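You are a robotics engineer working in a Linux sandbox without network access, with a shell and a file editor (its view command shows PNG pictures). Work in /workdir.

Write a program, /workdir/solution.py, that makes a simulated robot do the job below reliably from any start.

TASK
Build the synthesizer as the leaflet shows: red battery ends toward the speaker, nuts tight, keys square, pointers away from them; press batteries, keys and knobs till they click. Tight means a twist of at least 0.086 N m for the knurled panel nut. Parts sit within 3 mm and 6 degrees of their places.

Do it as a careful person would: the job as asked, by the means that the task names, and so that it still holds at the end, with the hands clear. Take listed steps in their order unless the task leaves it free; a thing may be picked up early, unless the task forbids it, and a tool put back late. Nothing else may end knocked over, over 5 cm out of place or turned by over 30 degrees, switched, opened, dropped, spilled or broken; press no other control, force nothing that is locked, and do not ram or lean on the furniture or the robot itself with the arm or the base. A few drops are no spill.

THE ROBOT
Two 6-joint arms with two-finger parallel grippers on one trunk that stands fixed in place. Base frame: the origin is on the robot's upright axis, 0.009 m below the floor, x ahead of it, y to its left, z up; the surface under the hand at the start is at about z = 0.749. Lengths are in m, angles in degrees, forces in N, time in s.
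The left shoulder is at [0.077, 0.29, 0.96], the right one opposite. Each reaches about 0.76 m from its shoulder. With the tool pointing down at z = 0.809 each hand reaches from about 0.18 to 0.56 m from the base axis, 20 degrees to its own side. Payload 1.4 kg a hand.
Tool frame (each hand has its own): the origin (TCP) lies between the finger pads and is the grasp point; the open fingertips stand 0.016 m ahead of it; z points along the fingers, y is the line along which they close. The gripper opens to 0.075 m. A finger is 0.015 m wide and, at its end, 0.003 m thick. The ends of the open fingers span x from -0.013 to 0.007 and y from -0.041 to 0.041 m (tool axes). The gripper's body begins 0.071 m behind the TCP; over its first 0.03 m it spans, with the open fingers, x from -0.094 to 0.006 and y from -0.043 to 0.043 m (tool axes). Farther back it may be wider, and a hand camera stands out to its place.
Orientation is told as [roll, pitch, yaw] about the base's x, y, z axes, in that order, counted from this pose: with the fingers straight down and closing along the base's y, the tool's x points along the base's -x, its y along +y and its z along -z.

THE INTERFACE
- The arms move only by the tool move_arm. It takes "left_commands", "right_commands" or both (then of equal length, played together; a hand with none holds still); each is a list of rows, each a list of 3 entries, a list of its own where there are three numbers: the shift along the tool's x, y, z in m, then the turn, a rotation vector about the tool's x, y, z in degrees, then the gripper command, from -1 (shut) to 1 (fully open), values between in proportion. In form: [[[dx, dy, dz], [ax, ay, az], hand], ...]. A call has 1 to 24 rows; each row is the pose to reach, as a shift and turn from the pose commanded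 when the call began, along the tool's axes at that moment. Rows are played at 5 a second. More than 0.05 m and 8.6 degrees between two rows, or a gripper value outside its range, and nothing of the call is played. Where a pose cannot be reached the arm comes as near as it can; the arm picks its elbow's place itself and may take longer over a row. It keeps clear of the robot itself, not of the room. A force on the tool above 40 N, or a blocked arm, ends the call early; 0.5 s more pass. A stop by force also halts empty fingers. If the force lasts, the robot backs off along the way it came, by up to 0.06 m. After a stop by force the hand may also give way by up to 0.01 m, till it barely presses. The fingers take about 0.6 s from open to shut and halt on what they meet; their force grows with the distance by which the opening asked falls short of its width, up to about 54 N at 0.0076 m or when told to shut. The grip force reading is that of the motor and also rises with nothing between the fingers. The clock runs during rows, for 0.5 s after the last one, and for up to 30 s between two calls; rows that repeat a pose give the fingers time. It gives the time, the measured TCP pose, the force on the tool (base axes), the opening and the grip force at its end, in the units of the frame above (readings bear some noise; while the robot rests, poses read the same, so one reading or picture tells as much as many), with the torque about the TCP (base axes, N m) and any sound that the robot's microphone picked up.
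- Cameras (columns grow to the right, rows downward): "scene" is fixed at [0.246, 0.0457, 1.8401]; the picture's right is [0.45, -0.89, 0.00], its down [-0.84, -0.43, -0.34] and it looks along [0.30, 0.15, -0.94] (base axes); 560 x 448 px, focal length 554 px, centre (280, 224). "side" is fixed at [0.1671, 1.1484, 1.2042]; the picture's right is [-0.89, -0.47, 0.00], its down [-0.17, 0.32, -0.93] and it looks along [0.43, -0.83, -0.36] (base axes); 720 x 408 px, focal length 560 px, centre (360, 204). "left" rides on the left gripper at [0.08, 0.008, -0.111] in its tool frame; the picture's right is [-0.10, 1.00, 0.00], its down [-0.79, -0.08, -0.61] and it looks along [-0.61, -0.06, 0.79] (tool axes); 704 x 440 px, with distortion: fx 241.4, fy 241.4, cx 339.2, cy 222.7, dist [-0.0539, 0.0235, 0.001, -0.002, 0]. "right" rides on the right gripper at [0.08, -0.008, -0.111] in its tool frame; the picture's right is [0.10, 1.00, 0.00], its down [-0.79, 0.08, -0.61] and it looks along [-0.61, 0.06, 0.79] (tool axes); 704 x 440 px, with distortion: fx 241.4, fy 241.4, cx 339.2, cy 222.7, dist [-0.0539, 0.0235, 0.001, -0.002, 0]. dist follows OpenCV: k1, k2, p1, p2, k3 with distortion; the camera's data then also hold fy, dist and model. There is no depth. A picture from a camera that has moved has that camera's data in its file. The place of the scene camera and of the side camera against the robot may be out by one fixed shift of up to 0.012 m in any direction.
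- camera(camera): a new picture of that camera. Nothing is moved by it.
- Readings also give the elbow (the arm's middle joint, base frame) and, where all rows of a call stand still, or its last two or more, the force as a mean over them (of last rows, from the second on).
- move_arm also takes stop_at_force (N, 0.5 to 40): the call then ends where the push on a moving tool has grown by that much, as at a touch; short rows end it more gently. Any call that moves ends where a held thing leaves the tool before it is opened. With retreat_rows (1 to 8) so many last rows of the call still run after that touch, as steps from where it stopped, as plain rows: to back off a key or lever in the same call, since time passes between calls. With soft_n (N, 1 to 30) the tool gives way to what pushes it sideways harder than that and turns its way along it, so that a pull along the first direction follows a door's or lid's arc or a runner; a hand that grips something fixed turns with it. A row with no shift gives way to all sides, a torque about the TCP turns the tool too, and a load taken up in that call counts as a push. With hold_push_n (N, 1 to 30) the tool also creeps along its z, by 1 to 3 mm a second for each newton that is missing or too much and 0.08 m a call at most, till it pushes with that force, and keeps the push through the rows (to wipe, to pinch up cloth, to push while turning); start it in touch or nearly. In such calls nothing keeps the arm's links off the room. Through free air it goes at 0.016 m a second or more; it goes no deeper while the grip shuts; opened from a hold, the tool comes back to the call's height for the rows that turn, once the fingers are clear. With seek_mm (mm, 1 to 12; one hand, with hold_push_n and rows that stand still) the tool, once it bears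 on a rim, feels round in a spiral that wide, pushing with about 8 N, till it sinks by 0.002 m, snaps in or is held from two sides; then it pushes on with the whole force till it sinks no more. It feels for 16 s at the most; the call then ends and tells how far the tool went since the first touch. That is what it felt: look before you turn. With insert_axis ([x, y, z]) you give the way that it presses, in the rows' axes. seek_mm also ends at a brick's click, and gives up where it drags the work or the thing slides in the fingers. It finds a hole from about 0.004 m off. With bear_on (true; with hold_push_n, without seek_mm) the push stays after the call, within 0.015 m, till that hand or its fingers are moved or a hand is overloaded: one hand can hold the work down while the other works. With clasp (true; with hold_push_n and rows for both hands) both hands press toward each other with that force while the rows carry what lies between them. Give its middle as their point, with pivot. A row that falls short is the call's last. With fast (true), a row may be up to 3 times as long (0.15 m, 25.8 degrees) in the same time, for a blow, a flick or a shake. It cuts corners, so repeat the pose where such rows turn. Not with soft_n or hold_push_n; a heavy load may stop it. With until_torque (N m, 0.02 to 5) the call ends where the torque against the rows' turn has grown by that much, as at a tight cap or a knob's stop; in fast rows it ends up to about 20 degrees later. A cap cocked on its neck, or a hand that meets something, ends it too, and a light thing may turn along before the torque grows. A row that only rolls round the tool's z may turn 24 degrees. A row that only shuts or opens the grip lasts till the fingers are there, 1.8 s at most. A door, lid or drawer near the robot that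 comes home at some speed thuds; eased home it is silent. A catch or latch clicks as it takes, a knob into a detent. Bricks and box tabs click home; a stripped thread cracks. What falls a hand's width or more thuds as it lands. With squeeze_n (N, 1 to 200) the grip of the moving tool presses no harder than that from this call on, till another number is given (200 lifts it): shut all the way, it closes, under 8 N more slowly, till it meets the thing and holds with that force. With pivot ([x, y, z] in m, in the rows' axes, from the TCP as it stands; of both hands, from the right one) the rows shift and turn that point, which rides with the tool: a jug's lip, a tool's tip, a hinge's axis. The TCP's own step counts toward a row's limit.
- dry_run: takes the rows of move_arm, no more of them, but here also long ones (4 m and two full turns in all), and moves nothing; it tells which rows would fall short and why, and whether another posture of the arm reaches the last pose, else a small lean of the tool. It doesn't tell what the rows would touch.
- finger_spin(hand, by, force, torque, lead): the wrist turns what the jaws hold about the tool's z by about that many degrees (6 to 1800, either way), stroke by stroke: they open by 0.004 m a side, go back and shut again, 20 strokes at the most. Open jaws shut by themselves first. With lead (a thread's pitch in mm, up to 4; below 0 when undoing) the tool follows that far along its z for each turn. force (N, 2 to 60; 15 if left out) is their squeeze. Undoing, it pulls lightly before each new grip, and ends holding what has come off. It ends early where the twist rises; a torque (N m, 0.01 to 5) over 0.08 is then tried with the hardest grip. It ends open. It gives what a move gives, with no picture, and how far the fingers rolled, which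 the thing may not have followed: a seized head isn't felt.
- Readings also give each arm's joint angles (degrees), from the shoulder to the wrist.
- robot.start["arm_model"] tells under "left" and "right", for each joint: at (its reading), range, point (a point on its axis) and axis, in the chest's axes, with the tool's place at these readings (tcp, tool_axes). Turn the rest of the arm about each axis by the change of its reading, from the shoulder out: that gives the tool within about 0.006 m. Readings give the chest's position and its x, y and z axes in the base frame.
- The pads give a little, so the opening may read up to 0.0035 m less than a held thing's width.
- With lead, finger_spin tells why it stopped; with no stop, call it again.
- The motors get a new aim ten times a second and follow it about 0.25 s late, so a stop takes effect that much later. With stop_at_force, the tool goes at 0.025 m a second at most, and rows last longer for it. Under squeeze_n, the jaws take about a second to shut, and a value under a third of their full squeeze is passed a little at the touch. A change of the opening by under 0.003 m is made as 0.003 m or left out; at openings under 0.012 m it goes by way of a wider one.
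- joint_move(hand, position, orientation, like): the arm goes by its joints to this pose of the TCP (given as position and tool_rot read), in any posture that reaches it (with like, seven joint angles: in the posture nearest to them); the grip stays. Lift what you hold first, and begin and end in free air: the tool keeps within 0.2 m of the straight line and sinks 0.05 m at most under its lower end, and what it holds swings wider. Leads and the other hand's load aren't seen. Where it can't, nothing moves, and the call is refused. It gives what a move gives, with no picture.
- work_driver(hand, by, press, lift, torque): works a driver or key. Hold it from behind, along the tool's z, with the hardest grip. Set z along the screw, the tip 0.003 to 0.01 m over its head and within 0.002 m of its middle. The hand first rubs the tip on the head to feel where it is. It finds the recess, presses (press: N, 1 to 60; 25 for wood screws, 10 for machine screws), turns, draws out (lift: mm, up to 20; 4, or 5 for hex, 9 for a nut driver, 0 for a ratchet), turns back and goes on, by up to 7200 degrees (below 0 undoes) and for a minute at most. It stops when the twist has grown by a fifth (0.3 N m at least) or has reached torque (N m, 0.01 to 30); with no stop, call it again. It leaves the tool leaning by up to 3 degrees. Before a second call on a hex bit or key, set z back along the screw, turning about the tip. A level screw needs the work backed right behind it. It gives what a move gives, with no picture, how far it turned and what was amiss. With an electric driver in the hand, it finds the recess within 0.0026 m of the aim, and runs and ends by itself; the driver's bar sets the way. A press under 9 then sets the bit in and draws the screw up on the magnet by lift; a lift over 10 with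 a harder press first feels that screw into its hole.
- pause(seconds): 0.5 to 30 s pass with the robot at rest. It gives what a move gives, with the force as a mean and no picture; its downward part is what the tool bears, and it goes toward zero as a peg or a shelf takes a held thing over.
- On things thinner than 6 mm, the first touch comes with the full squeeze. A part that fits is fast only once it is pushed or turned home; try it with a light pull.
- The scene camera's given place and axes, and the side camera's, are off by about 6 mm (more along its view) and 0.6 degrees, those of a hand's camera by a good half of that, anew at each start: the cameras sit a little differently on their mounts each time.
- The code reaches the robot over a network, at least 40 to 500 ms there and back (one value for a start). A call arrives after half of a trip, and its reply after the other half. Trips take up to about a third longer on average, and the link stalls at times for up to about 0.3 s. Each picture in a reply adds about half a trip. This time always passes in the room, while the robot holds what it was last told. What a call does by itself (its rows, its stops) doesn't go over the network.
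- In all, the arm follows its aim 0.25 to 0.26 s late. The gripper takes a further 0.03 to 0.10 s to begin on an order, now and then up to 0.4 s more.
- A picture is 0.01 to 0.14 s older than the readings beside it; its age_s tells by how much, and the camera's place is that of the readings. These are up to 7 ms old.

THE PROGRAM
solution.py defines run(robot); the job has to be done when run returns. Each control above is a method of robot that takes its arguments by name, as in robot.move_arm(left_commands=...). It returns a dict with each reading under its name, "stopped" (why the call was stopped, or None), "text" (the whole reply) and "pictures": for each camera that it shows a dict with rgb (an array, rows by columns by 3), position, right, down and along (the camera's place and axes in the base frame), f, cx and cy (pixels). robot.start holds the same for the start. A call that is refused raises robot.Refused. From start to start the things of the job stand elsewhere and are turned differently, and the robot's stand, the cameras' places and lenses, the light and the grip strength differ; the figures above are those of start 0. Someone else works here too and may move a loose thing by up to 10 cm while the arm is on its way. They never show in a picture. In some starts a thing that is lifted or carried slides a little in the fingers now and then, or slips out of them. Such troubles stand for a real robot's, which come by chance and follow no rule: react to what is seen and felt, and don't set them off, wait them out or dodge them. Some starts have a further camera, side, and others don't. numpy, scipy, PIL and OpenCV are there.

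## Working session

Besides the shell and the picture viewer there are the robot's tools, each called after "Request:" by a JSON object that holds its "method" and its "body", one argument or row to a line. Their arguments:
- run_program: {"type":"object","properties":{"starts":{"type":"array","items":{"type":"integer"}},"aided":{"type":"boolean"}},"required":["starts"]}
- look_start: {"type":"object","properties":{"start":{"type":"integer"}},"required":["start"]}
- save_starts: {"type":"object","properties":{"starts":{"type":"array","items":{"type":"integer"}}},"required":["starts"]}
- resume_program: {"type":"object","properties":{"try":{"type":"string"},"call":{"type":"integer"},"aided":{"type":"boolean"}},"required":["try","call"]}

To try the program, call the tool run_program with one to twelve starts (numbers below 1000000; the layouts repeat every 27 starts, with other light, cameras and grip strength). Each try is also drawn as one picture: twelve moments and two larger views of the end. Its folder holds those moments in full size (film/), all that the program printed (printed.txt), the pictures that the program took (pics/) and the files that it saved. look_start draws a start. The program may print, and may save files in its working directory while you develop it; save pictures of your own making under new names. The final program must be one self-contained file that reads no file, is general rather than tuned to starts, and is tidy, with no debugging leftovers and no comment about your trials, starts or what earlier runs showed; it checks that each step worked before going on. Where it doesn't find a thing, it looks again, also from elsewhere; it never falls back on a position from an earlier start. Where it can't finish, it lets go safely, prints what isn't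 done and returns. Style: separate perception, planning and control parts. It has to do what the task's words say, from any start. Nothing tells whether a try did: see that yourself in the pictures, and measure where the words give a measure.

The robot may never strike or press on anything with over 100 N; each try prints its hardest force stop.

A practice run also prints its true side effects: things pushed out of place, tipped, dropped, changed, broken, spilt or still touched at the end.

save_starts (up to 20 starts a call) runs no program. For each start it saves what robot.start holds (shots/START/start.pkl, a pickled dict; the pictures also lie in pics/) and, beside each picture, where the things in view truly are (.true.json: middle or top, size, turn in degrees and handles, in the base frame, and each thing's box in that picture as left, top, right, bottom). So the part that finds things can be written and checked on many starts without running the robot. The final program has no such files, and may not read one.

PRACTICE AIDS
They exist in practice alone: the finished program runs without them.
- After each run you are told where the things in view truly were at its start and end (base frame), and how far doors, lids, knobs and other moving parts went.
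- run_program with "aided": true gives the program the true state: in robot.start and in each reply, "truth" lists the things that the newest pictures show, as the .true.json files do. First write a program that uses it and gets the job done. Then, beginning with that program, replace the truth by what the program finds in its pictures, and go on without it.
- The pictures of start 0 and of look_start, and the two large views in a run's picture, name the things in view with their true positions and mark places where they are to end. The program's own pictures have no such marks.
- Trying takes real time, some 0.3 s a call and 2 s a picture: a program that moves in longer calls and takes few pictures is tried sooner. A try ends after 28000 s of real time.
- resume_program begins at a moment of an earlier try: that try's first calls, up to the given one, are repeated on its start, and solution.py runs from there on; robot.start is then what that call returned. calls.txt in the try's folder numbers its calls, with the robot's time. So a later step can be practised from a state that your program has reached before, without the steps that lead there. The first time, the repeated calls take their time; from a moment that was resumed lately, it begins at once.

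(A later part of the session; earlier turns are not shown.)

```bash
cd /workdir && ls parts dev tools runs | head -100 && wc -l parts/* && cat parts/a_geometry.py parts/b_shapes.py
```

```text
dev:
aid.py
e1.py
e2.py
e3.py
e4.py
job.py
log.py

parts:
a_geometry.py
b_shapes.py
c_track.py
d_scene.py
e_find.py
f_plan.py
g_control.py
h_job.py

runs:
016_start24
016_start8
017_start1
017_start13
017_start17
017_start20
017_start5
017_start8
018_start0
018_start1
018_start12
018_start2
018_start20
018_start22
018_start6
018_start9

tools:
an1.py
blk.py
bp0.py
cal0.py
ch.py
crop.py
dith.py
ed.py
fi0.py
fi1.py
find0.py
find1.py
held.py
ident.py
ident2.py
inhand.py
ins.py
kin0.py
lag.py
lf.sh
lg.sh
lib.py
mont.py
pl0.py
plan0.py
replay.py
small.py
st.py
stack.py
stack2.py
surv.py
tray.py
truth.py
tune.py
   166 parts/a_geometry.py
   217 parts/b_shapes.py
   362 parts/c_track.py
   114 parts/d_scene.py
   268 parts/e_find.py
   224 parts/f_plan.py
   201 parts/g_control.py
   488 parts/h_job.py
  2040 total
"""Builds the synthesizer kit with two arms, guided by the hand cameras.

Parts of this file: geometry, shapes, perception, planning, control, the job.
Lengths are in mm and angles in degrees; poses are 4x4 matrices, and a twist
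is a small change of pose (three mm, three radians).
"""
import functools
import itertools
from collections import namedtuple

import cv2
import numpy as np
from numpy.linalg import inv, norm
from scipy.linalg import block_diag
from scipy.spatial import ConvexHull
from scipy.spatial.transform import Rotation

# =============================================================================
# Geometry
# =============================================================================

X, Y, Z = range(3)
UP = np.array([0.0, 0.0, 1.0])
FINGERS_DOWN = np.diag([-1.0, 1.0, -1.0, 1.0])


def pose(rotation, position=(0, 0, 0)):
    result = np.eye(4)
    result[:3, :3], result[:3, 3] = rotation, position
    return result


def shift(x=0.0, y=0.0, z=0.0):
    """A translation; arrays give a stack of them."""
    offset = np.stack(np.broadcast_arrays(x, y, z), -1)
    result = np.tile(np.eye(4), offset.shape[:-1] + (1, 1))
    result[..., :3, 3] = offset
    return result


def turn(axis, degrees):
    """A rotation about X, Y or Z; an array of angles gives a stack of them."""
    angle = np.radians(degrees)
    i, j = (axis + 1) % 3, (axis + 2) % 3
    result = np.tile(np.eye(4), np.shape(angle) + (1, 1))
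    result[..., i, i] = result[..., j, j] = np.cos(angle)
    result[..., j, i], result[..., i, j] = np.sin(angle), -np.sin(angle)
    return result


def combine(*stacks):
    """All products of one pose from each stack."""
    result = np.eye(4)[None]
    for stack in stacks:
        result = (result[:, None] @ np.reshape(stack, (1, -1, 4, 4))).reshape(-1, 4, 4)
    return result


def carry(frame, points):
    """Points given in a frame (or in each of a stack), in that frame's parent."""
    return np.atleast_2d(points) @ np.swapaxes(frame[..., :3, :3], -1, -2) + frame[..., None, :3, 3]


def unit(vectors):
    return vectors / np.maximum(norm(vectors, axis=-1, keepdims=True), 1e-12)


def moved(frame, twist):
    return frame @ pose(Rotation.from_rotvec(twist[3:]).as_matrix(), twist[:3])


def twist_between(first, second):
    change = inv(first) @ second
    return np.r_[change[:3, 3], Rotation.from_matrix(change[:3, :3]).as_rotvec()]


def adjoint(frame):
    """The matrix that takes a twist from a frame into its parent."""
    rotation, (x, y, z) = frame[:3, :3], frame[:3, 3]
    result = np.zeros((6, 6))
    result[:3, :3] = result[3:, 3:] = rotation
    result[:3, 3:] = np.array([[0, -z, y], [z, 0, -x], [-y, x, 0]]) @ rotation
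    return result


def doubt(mm, degrees, frame=np.eye(4)):
    """Covariance of a frame's own twist, from deviations along its parent's axes."""
    axes = adjoint(pose(frame[:3, :3].T))
    return axes @ np.diag(np.r_[np.ones(3) * mm, np.radians(np.ones(3) * degrees)] ** 2) @ axes.T


def heading(vector):
    return np.degrees(np.arctan2(vector[..., Y], vector[..., X]))


def lean(frame):
    """Angle between a frame's z and its parent's."""
    return np.degrees(np.arccos(np.clip(frame[..., Z, Z], -1, 1)))


def wrapped(degrees, period=360):
    return (degrees + period / 2) % period - period / 2


def aligned(frame, own, wanted):
    """The frame turned in place, the shortest way, so that direction own becomes wanted."""
    rotation = Rotation.align_vectors([wanted], [own])[0].as_matrix()
    return pose(rotation @ frame[:3, :3], frame[:3, 3])


def apart(first, second, reach):
    """How far apart two poses lie, seen from above, at that distance along their x."""
    ends = [[-reach, 0, 0], [reach, 0, 0]]
    return norm((carry(first, ends) - carry(second, ends))[..., :2], axis=-1).max(-1)


def flat_under(frame):
    """The level pose at height zero with the frame's place and heading."""
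    return shift(*frame[:2, 3]) @ turn(Z, heading(frame[:3, X]))


SHOULDERS = {"left": np.array([60.0, 300.0, 960.0]), "right": np.array([60.0, -300.0, 960.0])}
JOINT_AXES = (Z, Y, Y, Y, X, Z)
LINKS = np.array([[0, 0, 0], [20, 0, 0], [0, 0, 264], [-60, 0, 245], [0, 0, 74], [0, 0, 0], [44, 0, 166.3]])
LINK_MASSES = np.array([0, 1.5, 1.0, 0.45, 0.4, 0.7])
LINK_CENTRES = np.array([[0, 0, 0], [0, 0, 130], [-50, 0, 120], [0, 0, 60], [0, 0, 20], [0, 0, 70]])


def joint_frames(side, joints):
    """The frames of the six joints and, last, of the tool."""
    frame, frames = shift(*SHOULDERS[side]), []
    for link, axis, angle in zip(shift(*LINKS.T), JOINT_AXES + (Z,), [*joints, 0]):
        frame = frame @ link @ turn(axis, angle)
        frames.append(frame)
    return np.array(frames)


def joint_twists(frames):
    """Columns: the twist in the base frame for one radian of each joint."""
    axes = frames[range(6), :3, JOINT_AXES]
    return np.c_[np.cross(frames[:6, :3, 3], axes), axes].T


def gravity_torques(frames):
    """What the arm's own weight does to each joint, in N m."""
    weights = -9.81 * LINK_MASSES[:, None] * UP
    wrenches = np.c_[weights, np.cross(carry(frames[:6], LINK_CENTRES[:, None])[:, 0], weights)]
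    return (joint_twists(frames).T * np.cumsum(wrenches[::-1], 0)[::-1]).sum(1) / 1000


def solve_joints(side, tool):
    """Joint angles for a tool pose or a stack of them; NaN where out of reach."""
    wrist = carry(tool, -LINKS[6])[..., 0, :] - SHOULDERS[side]
    swing = heading(wrist)
    local = turn(Z, -swing) @ tool
    pitch = np.arctan2(local[..., X, Z], local[..., Z, Z]) % (2 * np.pi)
    out = norm(wrist[..., :2], axis=-1) - LINKS[1, X] - LINKS[4, Z] * np.sin(pitch)
    up = wrist[..., Z] - LINKS[4, Z] * np.cos(pitch)
    upper, fore = norm(LINKS[2]), norm(LINKS[3])
    cosine = (out ** 2 + up ** 2 - upper ** 2 - fore ** 2) / (2 * upper * fore)
    bend = np.arccos(np.where(abs(cosine) <= 1, cosine, np.nan))
    shoulder = np.arctan2(out, up) - np.arctan2(fore * np.sin(bend), upper + fore * cosine)
    elbow = bend + np.arctan2(-LINKS[3, X], LINKS[3, Z])
    sideways = -np.arcsin(np.clip(local[..., Y, Z], -1, 1))
    roll = np.arctan2(local[..., Y, X], local[..., Y, Y])
    return np.degrees(np.stack([np.radians(swing), shoulder, elbow, pitch - shoulder - elbow, sideways, roll], -1))
# =============================================================================
# Shapes: the kit, the trays and the gripper as sets of convex solids
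# =============================================================================

COLOURS = {
    "wood": (120, 78, 60), "black": (45, 45, 48), "white": (235, 235, 230), "red": (200, 58, 50),
    "yellow": (215, 190, 45), "green": (65, 145, 76), "blue": (55, 90, 185), "teal": (72, 168, 133),
    "slate": (60, 60, 66), "pale": (190, 190, 185), "pine": (225, 200, 160), "felt": (119, 115, 112),
    "rubber": (20, 20, 20), None: (np.nan,) * 3}


class Solid:
    """The convex hull of points. Its silhouette shows in pictures, with creases also its sharp edges."""

    def __init__(self, points, colour=None, creases=False, weight=1.0):
        self.points = np.array(points, float)
        self.colour = colour
        hull = ConvexHull(self.points)
        planes = hull.equations
        self.planes = planes[np.unique(planes.round(3) + 0.0, axis=0, return_index=True)[1]]
        pairs = np.c_[np.repeat(np.arange(len(planes)), 3), hull.neighbors.ravel()]
        corners = np.stack([np.roll(hull.simplices, k, 1) for k in (-1, -2)], -1).reshape(-1, 2)
        cosine = planes[pairs, :3].prod(1).sum(1)
        keep = (pairs[:, 0] < pairs[:, 1]) & (cosine < 0.9999) & (weight > 0)
        if np.ptp(self.points[:, Z]) < 0.4:
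            keep &= (planes[pairs, Z] > 0.99).any(1)
            creases = True
        self.edges, self.sides = self.points[corners[keep]], planes[pairs[keep]]
        self.sharp = (cosine[keep] < 0.6) & creases
        self.weights = np.full(keep.sum(), weight)

    def hit(self, eye, rays):
        """How many ray lengths from the eye each ray enters; inf where it misses."""
        slope = rays @ self.planes[:, :3].T + 1e-12
        reach = -(self.planes[:, :3] @ eye + self.planes[:, 3]) / slope
        enter = np.where(slope < 0, reach, -np.inf).max(1)
        leave = np.where(slope > 0, reach, np.inf).min(1)
        return np.where((enter > 0) & (enter < leave), enter, np.inf)


def in_bounds(points, cloud, margin):
    return ((points > cloud.min(0) - margin) & (points < cloud.max(0) + margin)).all(1)


class Shape:
    def __init__(self, solids):
        self.solids = solids
        self.points, self.edges, self.sides, self.sharp, self.weights = (
            np.concatenate([getattr(solid, field) for solid in solids])
            for field in ("points", "edges", "sides", "sharp", "weights"))
        self.centres = np.array([solid.points.mean(0) for solid in solids])
        self.radii = np.array([norm(s.points - c, axis=1).max() for s, c in zip(solids, self.centres)])
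        self.radius = norm(self.points, axis=1).max()

    def cast(self, eye, rays, depth, colour):
        """Enters into depth and colour where this shape is the nearest that the rays meet."""
        towards = self.centres - eye
        near = (towards @ unit(rays).T) ** 2 > ((towards ** 2).sum(1) - self.radii ** 2)[:, None]
        for index in np.flatnonzero(near.any(1)):
            which = np.flatnonzero(near[index])
            reach = self.solids[index].hit(eye, rays[which])
            nearer = reach < depth[which]
            depth[which[nearer]] = reach[nearer]
            colour[which[nearer]] = COLOURS[self.solids[index].colour]

    def distance(self, points, most):
        """About how far each point lies outside the shape, up to most; below zero inside it."""
        result = np.full(len(points), float(most))
        near = np.flatnonzero(in_bounds(points, self.points, most))
        nearby = points[near]
        for solid in self.solids if len(near) else []:
            which = near[in_bounds(nearby, solid.points, most)]
            result[which] = np.minimum(result[which], (points[which] @ solid.planes[:, :3].T + solid.planes[:, 3]).max(1))
        return result


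def block(x, y, length, width, bottom, top, colour=None, bevel=0.0, **style):
    half = np.array([length, width, top - bottom]) / 2
    corners = np.array(list(itertools.product((-1, 1), repeat=3)))
    points = np.vstack([corners * (half - bevel * (1 - axis)) for axis in np.eye(3)])
    return Solid(points + [x, y, (top + bottom) / 2], colour, **style)


def lathe(x, y, profile, colour=None, facets=20, **style):
    """An upright round solid from (radius, height) pairs."""
    circle = turn(Z, np.arange(facets) * 360 / facets)[:, :3, X] * 1.008
    return Solid(np.vstack([circle * radius + [x, y, z] for radius, z in profile]), colour, **style)


def drum(x, y, radius, bottom, top, colour=None, **style):
    return lathe(x, y, [(radius, bottom), (radius, top)], colour, **style)


STUDS = (-118, 118)
HOLDERS = (-70, -8)
SPEAKER_RING = 68
KEY_PLACES = [(x, -14) for x in (-80, -40, 0, 40, 80)]
KNOB_PLACES = {"red": (-60, 13), "yellow": (-20, 13), "green": (20, 13), "blue": (60, 13)}
TRAY_HEIGHT = 8

# Where the parts belong in the plinth's frame, in the leaflet's order.
SEATS = [*shift(HOLDERS, 0, 28.7), shift(SPEAKER_RING, 0, 28.2), shift(z=42.3), shift(z=51.7), *shift(STUDS, 0, 61.2),
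         *(shift(x, y, 63.2) for x, y in [*KNOB_PLACES.values(), *KEY_PLACES])]
SYMMETRIES = {"battery": turn(X, range(-30, 31, 10)), "speaker": turn(Z, range(0, 360, 15)),
              "nut": turn(Z, range(0, 360, 15)), "key": turn(Z, range(0, 360, 90))}
# Heights over a seat: at which a part touches nothing yet, and below which it has entered.
CLEAR_OF_SEAT = {"battery": 16, "speaker": 12, "board": 28, "panel": 20, "nut": 16, "knob": 17, "key": 15}
SUNK_IN = {"battery": 6.3, "speaker": 3, "board": 5, "panel": 5.5, "nut": 6.5, "knob": 5.5, "key": 3.5}
CLICKING = ("battery", "knob", "key")
ON_STEMS = ("nut", "knob", "key")
NUT_PITCH, NUT_TRAVEL, NUT_TWIST, STROKE = 0.7, 5, 0.15, 94


def plinth_shape():
    solids = [block(0, 0, 260, 79.5, 0.5, 18, "wood", bevel=2, weight=0.5),
              drum(SPEAKER_RING, 0, 14.9, 18, 22.3, "black"), drum(SPEAKER_RING, 0, 12.4, 22.3, 22.35, weight=0.3)]
    for x in STUDS:
        solids += [drum(x, 0, 5.4, 18, 41.5, facets=6), lathe(x, 0, [(2.35, 41.5), (2.35, 64.3), (1.3, 65.3)])]
    for x in HOLDERS:
        solids += [block(x, -25, 55.6, 14.5, 18, 18.1, "white"), block(x - 19.2, -25, 9.4, 2.4, 18, 18.2, "black"),
                   block(x + 19.2, -25, 9.4, 2.4, 18, 18.2, "red"), block(x + 19.2, -25, 2.4, 9.4, 18, 18.2, "red"),
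                   block(x, 0, 55.6, 16.8, 18, 20.4, "black")]
        solids += [block(x + along, y, 5.8, 2.7, 18, 29.3, "black") for along in (-17, 17) for y in (-9.1, 9.1)]
        solids += [block(x + along, 0, 2.5, 9.3, 18, 32.3) for along in (-27.6, 27.6)]
    return Shape(solids)


def board_shape():
    solids = [block(0, 0, 252, 58, 0, 1.8, "green", weight=0.6)]
    for x in STUDS:
        solids += [drum(x, 0, 5.9, 1.8, 9.3, creases=True), drum(x, 0, 2.8, 9.3, 9.35)]
    for x, y in KEY_PLACES:
        solids += [block(x, y, 13.6, 13.6, 1.8, 9, "black"), lathe(x, y, [(3, 9), (3, 21.9), (1.5, 23.4)], "pale")]
    for x, y in KNOB_PLACES.values():
        solids += [block(x, y, 12.5, 12.5, 1.8, 8.8, "blue"), lathe(x, y, [(2.9, 8.8), (2.9, 22.7), (1.5, 24.1)])]
    return Shape(solids)


def panel_shape():
    solids = [block(0, 0, 251.9, 57.9, 0, 3, "slate", weight=0.6)]
    solids += [drum(x, 0, 2.75, 3, 3.05) for x in STUDS] + [drum(x, y, 4.2, 3, 3.05) for x, y in KEY_PLACES]
    for colour, (x, y) in KNOB_PLACES.items():
        solids += [drum(x, y, 12.7, 3, 3.03, colour), drum(x, y, 9.7, 3, 3.06, "slate"), drum(x, y, 4.2, 3, 3.1)]
    return Shape(solids)


def battery_shape():
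    """It lies along x, the red end ahead."""
    standing = [drum(0, 0, 7.1, -25, 12.3, "teal"), lathe(0, 0, [(7.1, 12.3), (7.1, 22.8), (6, 23.8)], "red")]
    return Shape([Solid(carry(turn(Y, 90), solid.points), solid.colour) for solid in standing])


def speaker_shape():
    return Shape([drum(0, 0, 11, -10, 1), drum(0, 0, 20, 1, 10), drum(0, 0, 17.5, 10, 10.05, "black")])


def nut_shape():
    """The knurled head, the collar under it and both ends of the bore."""
    return Shape([drum(0, 0, 8.25, -2.4, 6.3, creases=True), drum(0, 0, 5, -6.5, -2.4), drum(0, 0, 2.5, -6.55, -6.1),
                  drum(0, 0, 5, 6.3, 6.32, "pale", weight=0), drum(0, 0, 2.5, 6.3, 6.35, "black", weight=2.5)])


def key_shape():
    corners = [drum(x, y, 1.85, -4.4, 6.6, facets=12).points for x in (-7.1, 7.1) for y in (-7.1, 7.1)]
    return Shape([Solid(np.vstack(corners), "white", creases=True), drum(0, 0, 5, -6.5, -4.4, "white", weight=0)])


def knob_shape(colour):
    """The body, and on it the pointer along y."""
    return Shape([lathe(0, 0, [(8.7, -8), (8.15, 7.9)], colour, creases=True),
                  block(0, 4, 2.65, 8.2, 8, 8.15, "black" if colour == "yellow" else "white", weight=2)])


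def tray_shape(side):
    """Its felt floor and the wooden rests for the parts."""
    floor, pine = TRAY_HEIGHT, {"colour": "pine", "weight": 0.5}
    solids = [block(0, 0, 273, 260.5, 0, floor, creases=True, weight=0.3),
              block(0, 0, 264, 251, floor, floor + 0.05, "felt", weight=0.3)]
    if side == "right":
        return Shape(solids + [block(93.6, y, 48, 6.7, floor, 18, **pine) for y in (-100.7, 100.7)])
    solids += [block(49, y, 41, 7.2, floor, 18, **pine) for y in (-75.5, 75.5)]
    solids += [drum(-60.2, -90.5, 16.8, floor, 11.7, **pine), drum(-60.2, -90.5, 11.7, 11.7, 11.75, weight=0.5)]
    for y in (78.7, -7.1):
        solids += [block(-85.1, y, 11, 44, floor, 10.8, **pine)]
        solids += [block(-85.1 + a, y + b, 3, 6, floor, 18.3, **pine) for a in (-9, 9) for b in (-17, 17)]
    return Shape(solids)


# A finger from tip to root: z, front x, back x, inner y and outer y from the pad's plane.
FINGER = np.array([[14, 5.6, -5, 0, 2.7], [-12, 5.3, -27.8, 0.5, 7.5],
                   [-51.4, 5.9, -65, 3.9, 23.1], [-66, 5.7, -65, 2.8, 23.6]])
FINGERTIP = 14.5


@functools.cache
def finger_shape(opening):
    def section(index, sign):
        z, front, back, inner, outer = FINGER[index]
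        return [(x, sign * (opening / 2 + y), z)
                for x, y in ((front, inner), (back, inner), (front, outer), (back, 0.7 * outer))]
    solids = [Solid(section(k, sign) + section(k + 1, sign), "rubber", weight=k < 2)
              for sign in (-1, 1) for k in range(3)]
    return Shape(solids + [block(-44, 0, 100, 100, -95, -64, "rubber", weight=0),
                           drum(-44, 0, 35, -260, -95, "rubber", facets=8, weight=0)])


def hand_points(openings):
    """Points all over the gripper and its camera for each opening, and the room that each point should keep."""
    heights = np.array([FINGERTIP, 12, 9, 5, 0, -6, -13, -21, -30, -40, -50])
    front, back, inner, outer = (np.interp(-heights, -FINGER[:, 0], column) for column in FINGER.T[1:])
    edges = ((front, inner), (back, inner), (front, outer), (back, 0.7 * outer), ((front + back) / 2, 0.9 * outer))
    finger = np.vstack([np.c_[x, y, heights] for x, y in edges]) + np.multiply.outer(openings, [[0, 0.5, 0]])
    rest = np.array([*itertools.product((-94, -80), np.linspace(-43, 43, 8), [-71]), (55, 0, -118),
                     *itertools.product((-62, -40, -17, 6), (-43, 43), [-71]),
                     *itertools.product((74, 88, 102), (-20, -7, 7, 20), [-108])])
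    points = np.concatenate([finger, finger * [1, -1, 1], np.broadcast_to(rest, finger.shape[:-2] + rest.shape)], -2)
    return points, 0.055 * (FINGERTIP - points[..., Z])
```

```bash
cd /workdir && cat parts/h_job.py | head -420
```

```text
# =============================================================================
# The job 1: looking around
# =============================================================================

NUDGED = doubt((5, 5, 0), (0, 0, 3))
SLID = doubt(3, 7)


class Lookout:
    """Takes the cameras to where something is to be seen. One arm works at a time; the other waits aside."""
    # Bearing and distance from the shoulder, height over the table, outward tilt.
    PARKED = {"left": (50, 250, 185, 0), "right": (-50, 250, 185, 0)}
    ROUNDS = {
        "left": [(50, 260, 140, 0), (40, 460, 150, 10), (18, 470, 215, 15), (15, 340, 140, 0), (0, 250, 140, 0),
                 (-15, 460, 150, 10), (-25, 330, 225, 0), (-42, 460, 140, 10), (-50, 260, 140, 0)],
        "right": [(-10, 260, 140, 0), (-5, 460, 150, 10), (20, 470, 215, 15), (42, 460, 140, 10), (22, 360, 140, 0),
                  (45, 260, 140, 0), (15, 230, 140, 0)]}

    def __init__(self, robot, scene, planner):
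        self.robot, self.scene, self.planner = robot, scene, planner
        self.finder = Finder(scene)
        self.arms = {}
        self.arms.update({side: Arm(robot, scene, side, self.arms) for side in SHOULDERS})
        self.active = None
        self.random = np.random.default_rng(0)
        self.rounds_made = 0

    def posture(self, side, bearing, distance, height, tilt):
        place = shift(*SHOULDERS[side][:2], self.scene.table.pose[Z, 3] + height) @ turn(Z, bearing) @ shift(distance)
        return solve_joints(side, place @ turn(Y, -tilt) @ FINGERS_DOWN)

    def spread_arms(self):
        for side in ("right", "left"):
            self.arms[side].jump(self.posture(side, *self.PARKED[side]))

    def use(self, side):
        """Parks the arm that worked last, unless it is this one."""
        if self.active not in (side, None):
            self.arms[self.active].travel(self.posture(self.active, *self.PARKED[self.active]))
        self.active = side
        return self.arms.get(side)

    def shoot(self, arm):
        shot = self.scene.shot(arm.side, self.robot.camera(camera=arm.side)["pictures"][arm.side])
        self.scene.recall(shot)
        if arm.opening:
            self.scene.track_fingers(shot)
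        self.scene.mask_gripper(shot)
        return shot

    def shoot_from(self, side, joints):
        arm = self.use(side)
        arm.opening = 75
        arm.travel(joints)
        return self.shoot(arm)

    def circle(self, target, slant, swings=(-52, 0, 52)):
        """Shots of a point from several sides."""
        side = min(SHOULDERS, key=lambda side: norm(target - SHOULDERS[side]) - 60 * (side == self.active))
        tools = [self.planner.vantage(side, target, swing + self.random.uniform(-8, 8), slant) for swing in swings]
        return [self.shoot_from(side, self.arms[side].joints_for(tool)) for cost, tool in tools if np.isfinite(cost)]

    def follow(self, body, shots, leeway=None):
        """Tracks a body through shots, nearest first; gives how many of them show it."""
        scene, count = self.scene, 0
        for shot in sorted(shots, key=lambda shot: norm(shot.picture.reported[:3, 3] - body.pose[:3, 3])):
            scene.recall(shot)
            count += scene.track(shot, body, 0.47, 0.25, None if count else leeway) is not None
        return count

    def views(self, shots):
        """The shots, each with its camera's pose as the long things in it tell."""
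        scene, views = self.scene, []
        for shot in shots:
            scene.recall(shot)
            for body in scene.known():
                if body.kind in LONG_KINDS:
                    scene.track(shot, body, 0.42, 0.2, 4 * NUDGED if body.kind == "tray" else None)
            views.append(scene.recall(shot))
        return views

    def see_stack(self, shot):
        """Tracks the plinth with the layers on it; tells whether any of them shows."""
        self.scene.plinth.loosen(0.02 * NUDGED)
        seen = False
        for body in self.scene.layers():
            seen |= self.scene.track(shot, body, FAINTLY_SEEN, 0.05, None if seen else NUDGED) is not None
        return seen

    def find_long(self, body, shots):
        """Looks for a long thing where it was, else all over the shots. A covered plinth is found by its top layer."""
        scene = self.scene
        top = scene.layers()[0] if body is scene.plinth else body
        if body.parent:
            body.loosen(NUDGED)
            if self.follow(top, shots, SLID * 4 if top is body and body.kind != "tray" else None):
                return True
        if top is body:
            rises = (0, 30) if body.kind in RESTS else (0,)
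            return any(self.finder.long_thing(body, shots, rise) and self.follow(body, shots) for rise in rises)
        seat = top.local
        found = self.finder.long_thing(top, shots, seat[Z, 3] - RESTS[top.kind][0])
        if found:
            body.put(scene.table, flat_under(top.local @ inv(seat)), NUDGED)
        top.put(body, seat, doubt(0.5, 0.3))
        return found and self.follow(top, shots) > 0

    def survey(self):
        """Looks over the whole table with both hands, each time from other places, and finds all loose things."""
        scene, shots = self.scene, []
        loose = [part for part in scene.parts if part.kind not in LONG_KINDS and part.parent is not scene.plinth]
        for part in loose:
            part.parent = None
        for (side, stops), tray, others in zip(self.ROUNDS.items(), scene.trays, ([scene.plinth, scene.board], [scene.panel])):
            change = self.random.uniform([-8, -20, 0, 0], [8, 0, 25, 5]) * min(self.rounds_made, 1)
            own = [self.shoot_from(side, self.posture(side, *stop + change)) for stop in stops]
            if self.find_long(tray, own):
                own += sum((self.circle(point, 17, [0]) for point in carry(tray.pose, [[70, -70, 15], [70, 70, 15]])), [])
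            for body in others:
                if body.parent is not scene.plinth:
                    self.find_long(body, own)
            shots += own
        self.rounds_made += 1
        for body in [scene.plinth, scene.board, scene.panel, *scene.trays]:
            if body.parent is None:
                self.find_long(body, shots)
        views = self.views(shots)
        for name in LOOKS:
            alike = [part for part in loose if part.name == name]
            if alike:
                self.finder.small_parts(alike, views)
        scene.catch_up()

    def inspect(self, part, seat=None):
        """Looks closely at a part where it was last seen, and searches the table if it isn't there."""
        scene = self.scene
        for _ in range(3):
            if part.parent is None:
                self.survey()
            if part.parent:
                last = part.pose
                shots = self.circle(last[:3, 3], 17 if part.kind in LONG_KINDS else 36)
                if part.kind in LONG_KINDS:
                    found = self.find_long(part, shots)
                    views = [scene.recall(shot) for shot in shots]
                else:
                    scene.plinth.loosen(0.2 * NUDGED)
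                    views, home = self.views(shots), scene.plinth.pose @ seat
                    found = self.finder.small_parts([part], views, [home] * int(apart(home, last, 0) < 60))
                scene.catch_up()
                if found:
                    return self.finder.neighbours(part, views)
                self.finder.mistaken.append(last[:3, 3])
                part.parent = None
        raise Lost(f"the {part.name} isn't to be found")


# =============================================================================
# The job 2: handling the parts
# =============================================================================

class Hands:
    """Takes, fits, lays down, presses and tightens, and checks each of these."""
    SQUEEZE = {"battery": 40, "speaker": 30}

    def __init__(self, scene, planner, lookout):
        self.scene, self.planner, self.lookout = scene, planner, lookout
        self.taken_from = self.as_taken = None

    def approach(self, part, move):
        """Brings the hand down to a part, looking on the way that it still lies there."""
        arm, grip = self.lookout.use(move.side), move.grasp.grips
        arm.opening = move.grasp.opening
        arm.hover(part.pose @ grip)
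        part.loosen(doubt((1, 1, 0), (0, 0, 1), part.pose))
        if not self.scene.track(self.lookout.shoot(arm), part, 0.36, leeway=doubt((4, 4, 0), (0, 0, 3), part.pose)):
            raise Setback(f"the {part.name} isn't where it was")
        arm.settle(shift(z=16) @ part.pose @ grip, 1.2)
        if not self.scene.track(self.lookout.shoot(arm), part, 0.33):
            raise Setback(f"the {part.name} isn't under the hand")
        return arm

    def pick(self, part, move):
        arm, grasp = self.approach(part, move), move.grasp
        if arm.reach(part.pose @ grasp.grips)[Z] > 3.5:
            raise Setback("the fingers don't get down")
        if abs(arm.grip(self.SQUEEZE.get(part.kind, 200)) + 1 - grasp.width) > 3.2:
            raise Setback(f"the {part.name} isn't well between the fingers")
        # The pads centre and square the part; along them it stays as it lay.
        held = moved(np.eye(4), twist_between(arm.model.pose, part.pose @ grasp.grips) * [1, 0, 1, 0, 1, 0]) @ inv(grasp.grips)
        from_tips = adjoint(inv(held) @ shift(z=FINGERTIP - 2))
        spin = 7 if part.kind == "knob" or grasp.width < 10 else 1.5
        self.taken_from = Move(0, move.side, grasp._replace(eased=grasp.grips), part.pose, False)
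        self.as_taken = held, from_tips @ doubt((0.9, 0.3, 0.6), (1.2, 1.5, spin)) @ from_tips.T
        arm.load = part.put(arm.model, *self.as_taken)
        arm.lift(30)
        self.check_grip(arm)

    def holds(self, arm):
        return arm.model.opening > 0.7 * self.taken_from.grasp.width - 2

    def check_grip(self, arm):
        if not self.holds(arm):
            raise Setback(f"the {arm.load.name} has slipped out")

    def see_load(self, arm, shot):
        """Finds how the load sits in the fingers: as it was taken, or slid from there."""
        part, last = arm.load, arm.load.local
        slid = doubt((1.5, 0.3, 4), (3, 4, 3), last)
        if not self.scene.track(shot, part.put(arm.model, *self.as_taken), 0.4, leeway=slid):
            part.local = last

    def let_go(self, arm, parent, opening):
        part, place = arm.load, arm.load.pose
        part.put(parent, inv(parent.pose) @ place, doubt(1.5, 2))
        if part is self.scene.plinth:
            part.put(parent, flat_under(part.local), NUDGED)
        arm.open_to(opening)
        arm.lift(HOVER)

    def lay(self, part, move):
        """Sets the held part down on a free place."""
        arm, tool = self.lookout.arms[move.side], move.goal @ move.grasp.eased
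        arm.hover(tool)
        self.see_load(arm, self.lookout.shoot(arm))
        lowest, floor = (carry(place, part.shape.points)[:, Z].min() for place in (tool @ part.local, move.goal))
        if arm.ease(shift(z=min(floor - lowest, 8) - 1) @ tool, 5)[Z] > 7 and move is not self.taken_from:
            self.planner.obstructed.append(carry(move.goal, 0.7 * part.shape.points))
            raise Setback(f"something lies under the {part.name}")
        self.let_go(arm, self.scene.table, move.grasp.opening)

    def drag(self, part, move):
        """Drags a flat part along with the fingertips."""
        arm, grip = self.approach(part, move), move.grasp.grips
        arm.ease(shift(z=-5) @ part.pose @ grip, 3)
        arm.pull(part.pose @ grip, move.goal @ grip)
        part.put(self.scene.table, inv(self.scene.table.pose) @ move.goal, NUDGED)
        arm.lift(HOVER)

    def fit(self, part, move):
        """Lowers the held part onto its seat, and lets go once it has sunk in."""
        arm, plinth, lookout = self.lookout.arms[move.side], self.scene.plinth, self.lookout
        seat, clear = inv(plinth.pose) @ move.goal, CLEAR_OF_SEAT[part.kind]

        def tool(ahead, above):
            place = plinth.pose @ shift(z=above) @ seat @ inv(part.local)
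            return shift(*ahead * unit(place[:2, X])) @ place

        def height():
            return (inv(plinth.pose) @ part.pose - seat)[Z, 3]

        arm.hover(self.planner.beside(move.side, tool(0, 0), clear + 25) if part.kind in RESTS else tool(0, 0), clear + 25)
        if not lookout.see_stack(lookout.shoot(arm)):
            raise Displaced("the plinth isn't where it was")
        for offset in (0, -1.4, 1.4, -3, 3):
            self.check_grip(arm)
            for _ in range(3):
                aimed = tool(offset, clear)
                arm.settle(aimed)
                shot = lookout.shoot(arm)
                self.see_load(arm, shot)
                if not lookout.see_stack(shot) and part.kind not in RESTS:
                    raise Displaced("the plinth isn't under the hand")
                if apart(aimed @ part.local, tool(offset, clear) @ part.local, max(part.shape.radius, 25)) < 1:
                    break
            arm.snapped = False
            arm.ease(tool(offset, -3), 2)
            rim = height()
            for radii in ((0.5, 3), (3, 4.5), (4.5, 6)) if SUNK_IN[part.kind] < rim else ():
                arm.rub(tool(offset, rim), *radii)
                if height() < rim - 2:
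                    arm.ease(tool(offset, -3), 2)
                    break
            if part.kind in CLICKING and height() < SUNK_IN[part.kind] + 1:
                arm.press((10, 17, 24))
            if arm.snapped or height() < SUNK_IN[part.kind]:
                self.let_go(arm, plinth, move.grasp.opening - 4)
                return arm.snapped
            arm.lift(clear + 3)
        raise Setback(f"the {part.name} doesn't go onto its seat")

    def push_home(self, part):
        """Presses a part that sits on its seat with the shut fingertips; tells whether it snapped."""
        move = self.planner.fingertips_on(part)
        arm, top = self.lookout.use(move.side), inv(self.scene.plinth.pose) @ move.goal @ move.grasp.grips
        arm.opening = 0
        arm.hover(move.goal @ move.grasp.grips, 25)
        if not self.lookout.see_stack(self.lookout.shoot(arm)):
            raise Displaced("the plinth isn't where it was")
        arm.settle(shift(z=7) @ self.scene.plinth.pose @ top, 1)
        arm.snapped = False
        arm.ease(shift(z=-4) @ self.scene.plinth.pose @ top, 2)
        arm.press((12, 20, 27, 33, 37))
        arm.lift(HOVER)
        return arm.snapped

    def tighten(self, nut, seat):
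        """Turns a nut down stroke by stroke till it resists, then gives it a firm last twist."""
        plinth, lookout = self.scene.plinth, self.lookout
        side = min(SHOULDERS, key=lambda side: norm(nut.pose[:3, 3] - SHOULDERS[side]))
        arm, rise = lookout.use(side), np.clip(nut.local[Z, 3] - seat[Z, 3], 0, NUT_TRAVEL)

        def tool(angle, height):
            place = shift(*carry(plinth.pose @ seat, [0, 0, rise + 11.5 + height])[0])
            return place @ turn(Z, heading(place[:3, 3] - SHOULDERS[side]) + angle) @ FINGERS_DOWN

        def sweep(start, end, step, height):
            angles = np.linspace(start, end, 2 + int(abs(end - start) / step))
            return np.array([arm.joints_for(tool(angle, height)) for angle in angles])

        arm.opening = 30
        arm.hover(tool(STROKE, 0), 22)
        for _ in range(24):
            if not lookout.see_stack(lookout.shoot(arm)):
                raise Displaced("the plinth isn't where it was")
            arm.settle(tool(STROKE, 0), 1.2)
            if abs(arm.grip(30) - 15.5) > 2.5:
                raise Setback("the nut isn't between the fingers")
            resisted = arm.wind(sweep(STROKE, -STROKE, 7.9, -5))
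            angle = wrapped(heading(arm.model.pose[:3, X]) - heading(tool(0, 0)[:3, X]))
            tight = resisted and angle > STROKE - 35 and arm.wrench(arm.joints_for(tool(angle, -10)), NUT_TWIST)
            arm.open_to(30)
            if tight:
                arm.lift(HOVER)
                return True
            rise = max(rise - NUT_PITCH * (STROKE - angle) / 360, 0)
            arm.play(list(sweep(angle, STROKE, 12, 0)), fast=True)
        raise Setback("the nut doesn't get tight")

    def recover(self):
        """After a setback: puts a held part back where it lay, and brings the hand clear."""
        arm = self.lookout.arms[self.lookout.active or "left"]
        for last_chance in (False, False, True):
            try:
                if arm.load and not last_chance:
                    arm.play([arm.aim] * 4)
                if arm.load and (last_chance or not self.holds(arm)):
                    arm.load.put(self.scene.table, flat_under(arm.load.pose) @ shift(z=10 * (arm.load.kind != "plinth")), NUDGED)
                    arm.open_to(min(arm.model.opening + 10, 75))
                    arm.lift(20)
                elif arm.load:
                    self.lay(arm.load, self.taken_from)
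                else:
                    arm.open_to(max(arm.opening, min(arm.model.opening + 8, 75) * (arm.opening == 0)))
                    arm.lift(20)
                return
            except Setback:
                continue


# =============================================================================
# The job 3: the leaflet's steps
# =============================================================================

def sits(kind, miss, proud):
    """Whether a part that is off its seat by this pose stands square on it, at most that much too high."""
    askew = abs(wrapped(heading(miss[:3, X]), {"speaker": 1, "nut": 1, "key": 90}.get(kind, 360)))
    tilt = abs(np.degrees(miss[Z, X])) if kind == "battery" else lean(miss)
    aside, steepest = (3, 3) if kind in RESTS else (5.5, 14) if kind in ON_STEMS else (4, 8)
    return norm(miss[:2, 3]) < aside and -5 < miss[Z, 3] < proud and askew < 6 and tilt < steepest


class Assembly:
    ATTEMPTS = 12

    def __init__(self, robot):
        self.scene = scene = Scene(robot.start)
        self.planner = Planner(scene)
        self.lookout = Lookout(robot, scene, self.planner)
        self.hands = Hands(scene, self.planner, self.lookout)
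        self.to_do = list(scene.parts[1:])
        self.drags = 0

    def build(self):
        self.lookout.spread_arms()
        self.bring_plinth(25)
        done = []
        for seat in SEATS:
            alike = [part for part in self.to_do if part.name == self.to_do[0].name]
            leftmost = max(alike, key=lambda part: part.pose[Y, 3] if part.parent else -np.inf)
            self.install(leftmost, seat)
            done.append((leftmost, seat))
        for part, seat in self.amiss(done):
            self.to_do.append(part)
            self.install(part, seat, True)

    def amiss(self, done):
        """A last look over the work; gives the parts on the panel that don't show on their seats."""
        plinth, lookout, wrong = self.scene.plinth, self.lookout, []
        views = lookout.views(sum((lookout.circle(point, 25, (-40, 40)) for point in carry(plinth.pose, [[-60, 0, 60], [60, 0, 60]])), []))
        for part, seat in done:
            if part.kind in ON_STEMS:
                score, place, _ = lookout.finder.confirm(part, views, part.pose)
                if score < Finder.LEAST or not sits(part.kind, inv(plinth.pose @ seat) @ place, 3):
                    wrong.append((part, seat))
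        self.scene.catch_up()
        return wrong

    def bring_plinth(self, near_enough):
        """Finds the plinth and, as long as its clips lie open to the hand, stands it where both hands can work on it."""
        plinth, shunned = self.scene.plinth, []
        for attempt in range(self.ATTEMPTS):
            try:
                self.lookout.inspect(plinth)
                if self.scene.speaker.parent is plinth:
                    return
                if lean(plinth.pose) > 3:
                    self.planner.obstructed.append(carry(plinth.pose, 0.7 * plinth.shape.points))
                places = self.planner.work_places()
                if lean(plinth.pose) < 3 and apart(places, plinth.pose, STUDS[1]).min() < near_enough + 10 * attempt:
                    return
                move = self.planner.next_move(plinth, places, shunned)
                shunned.append(plinth.pose @ move.grasp.grips)
                self.hands.pick(plinth, move)
                shunned.pop()
                self.hands.lay(plinth, move)
            except Setback:
                self.hands.recover()
        raise Lost("the plinth can't be brought within reach")
```

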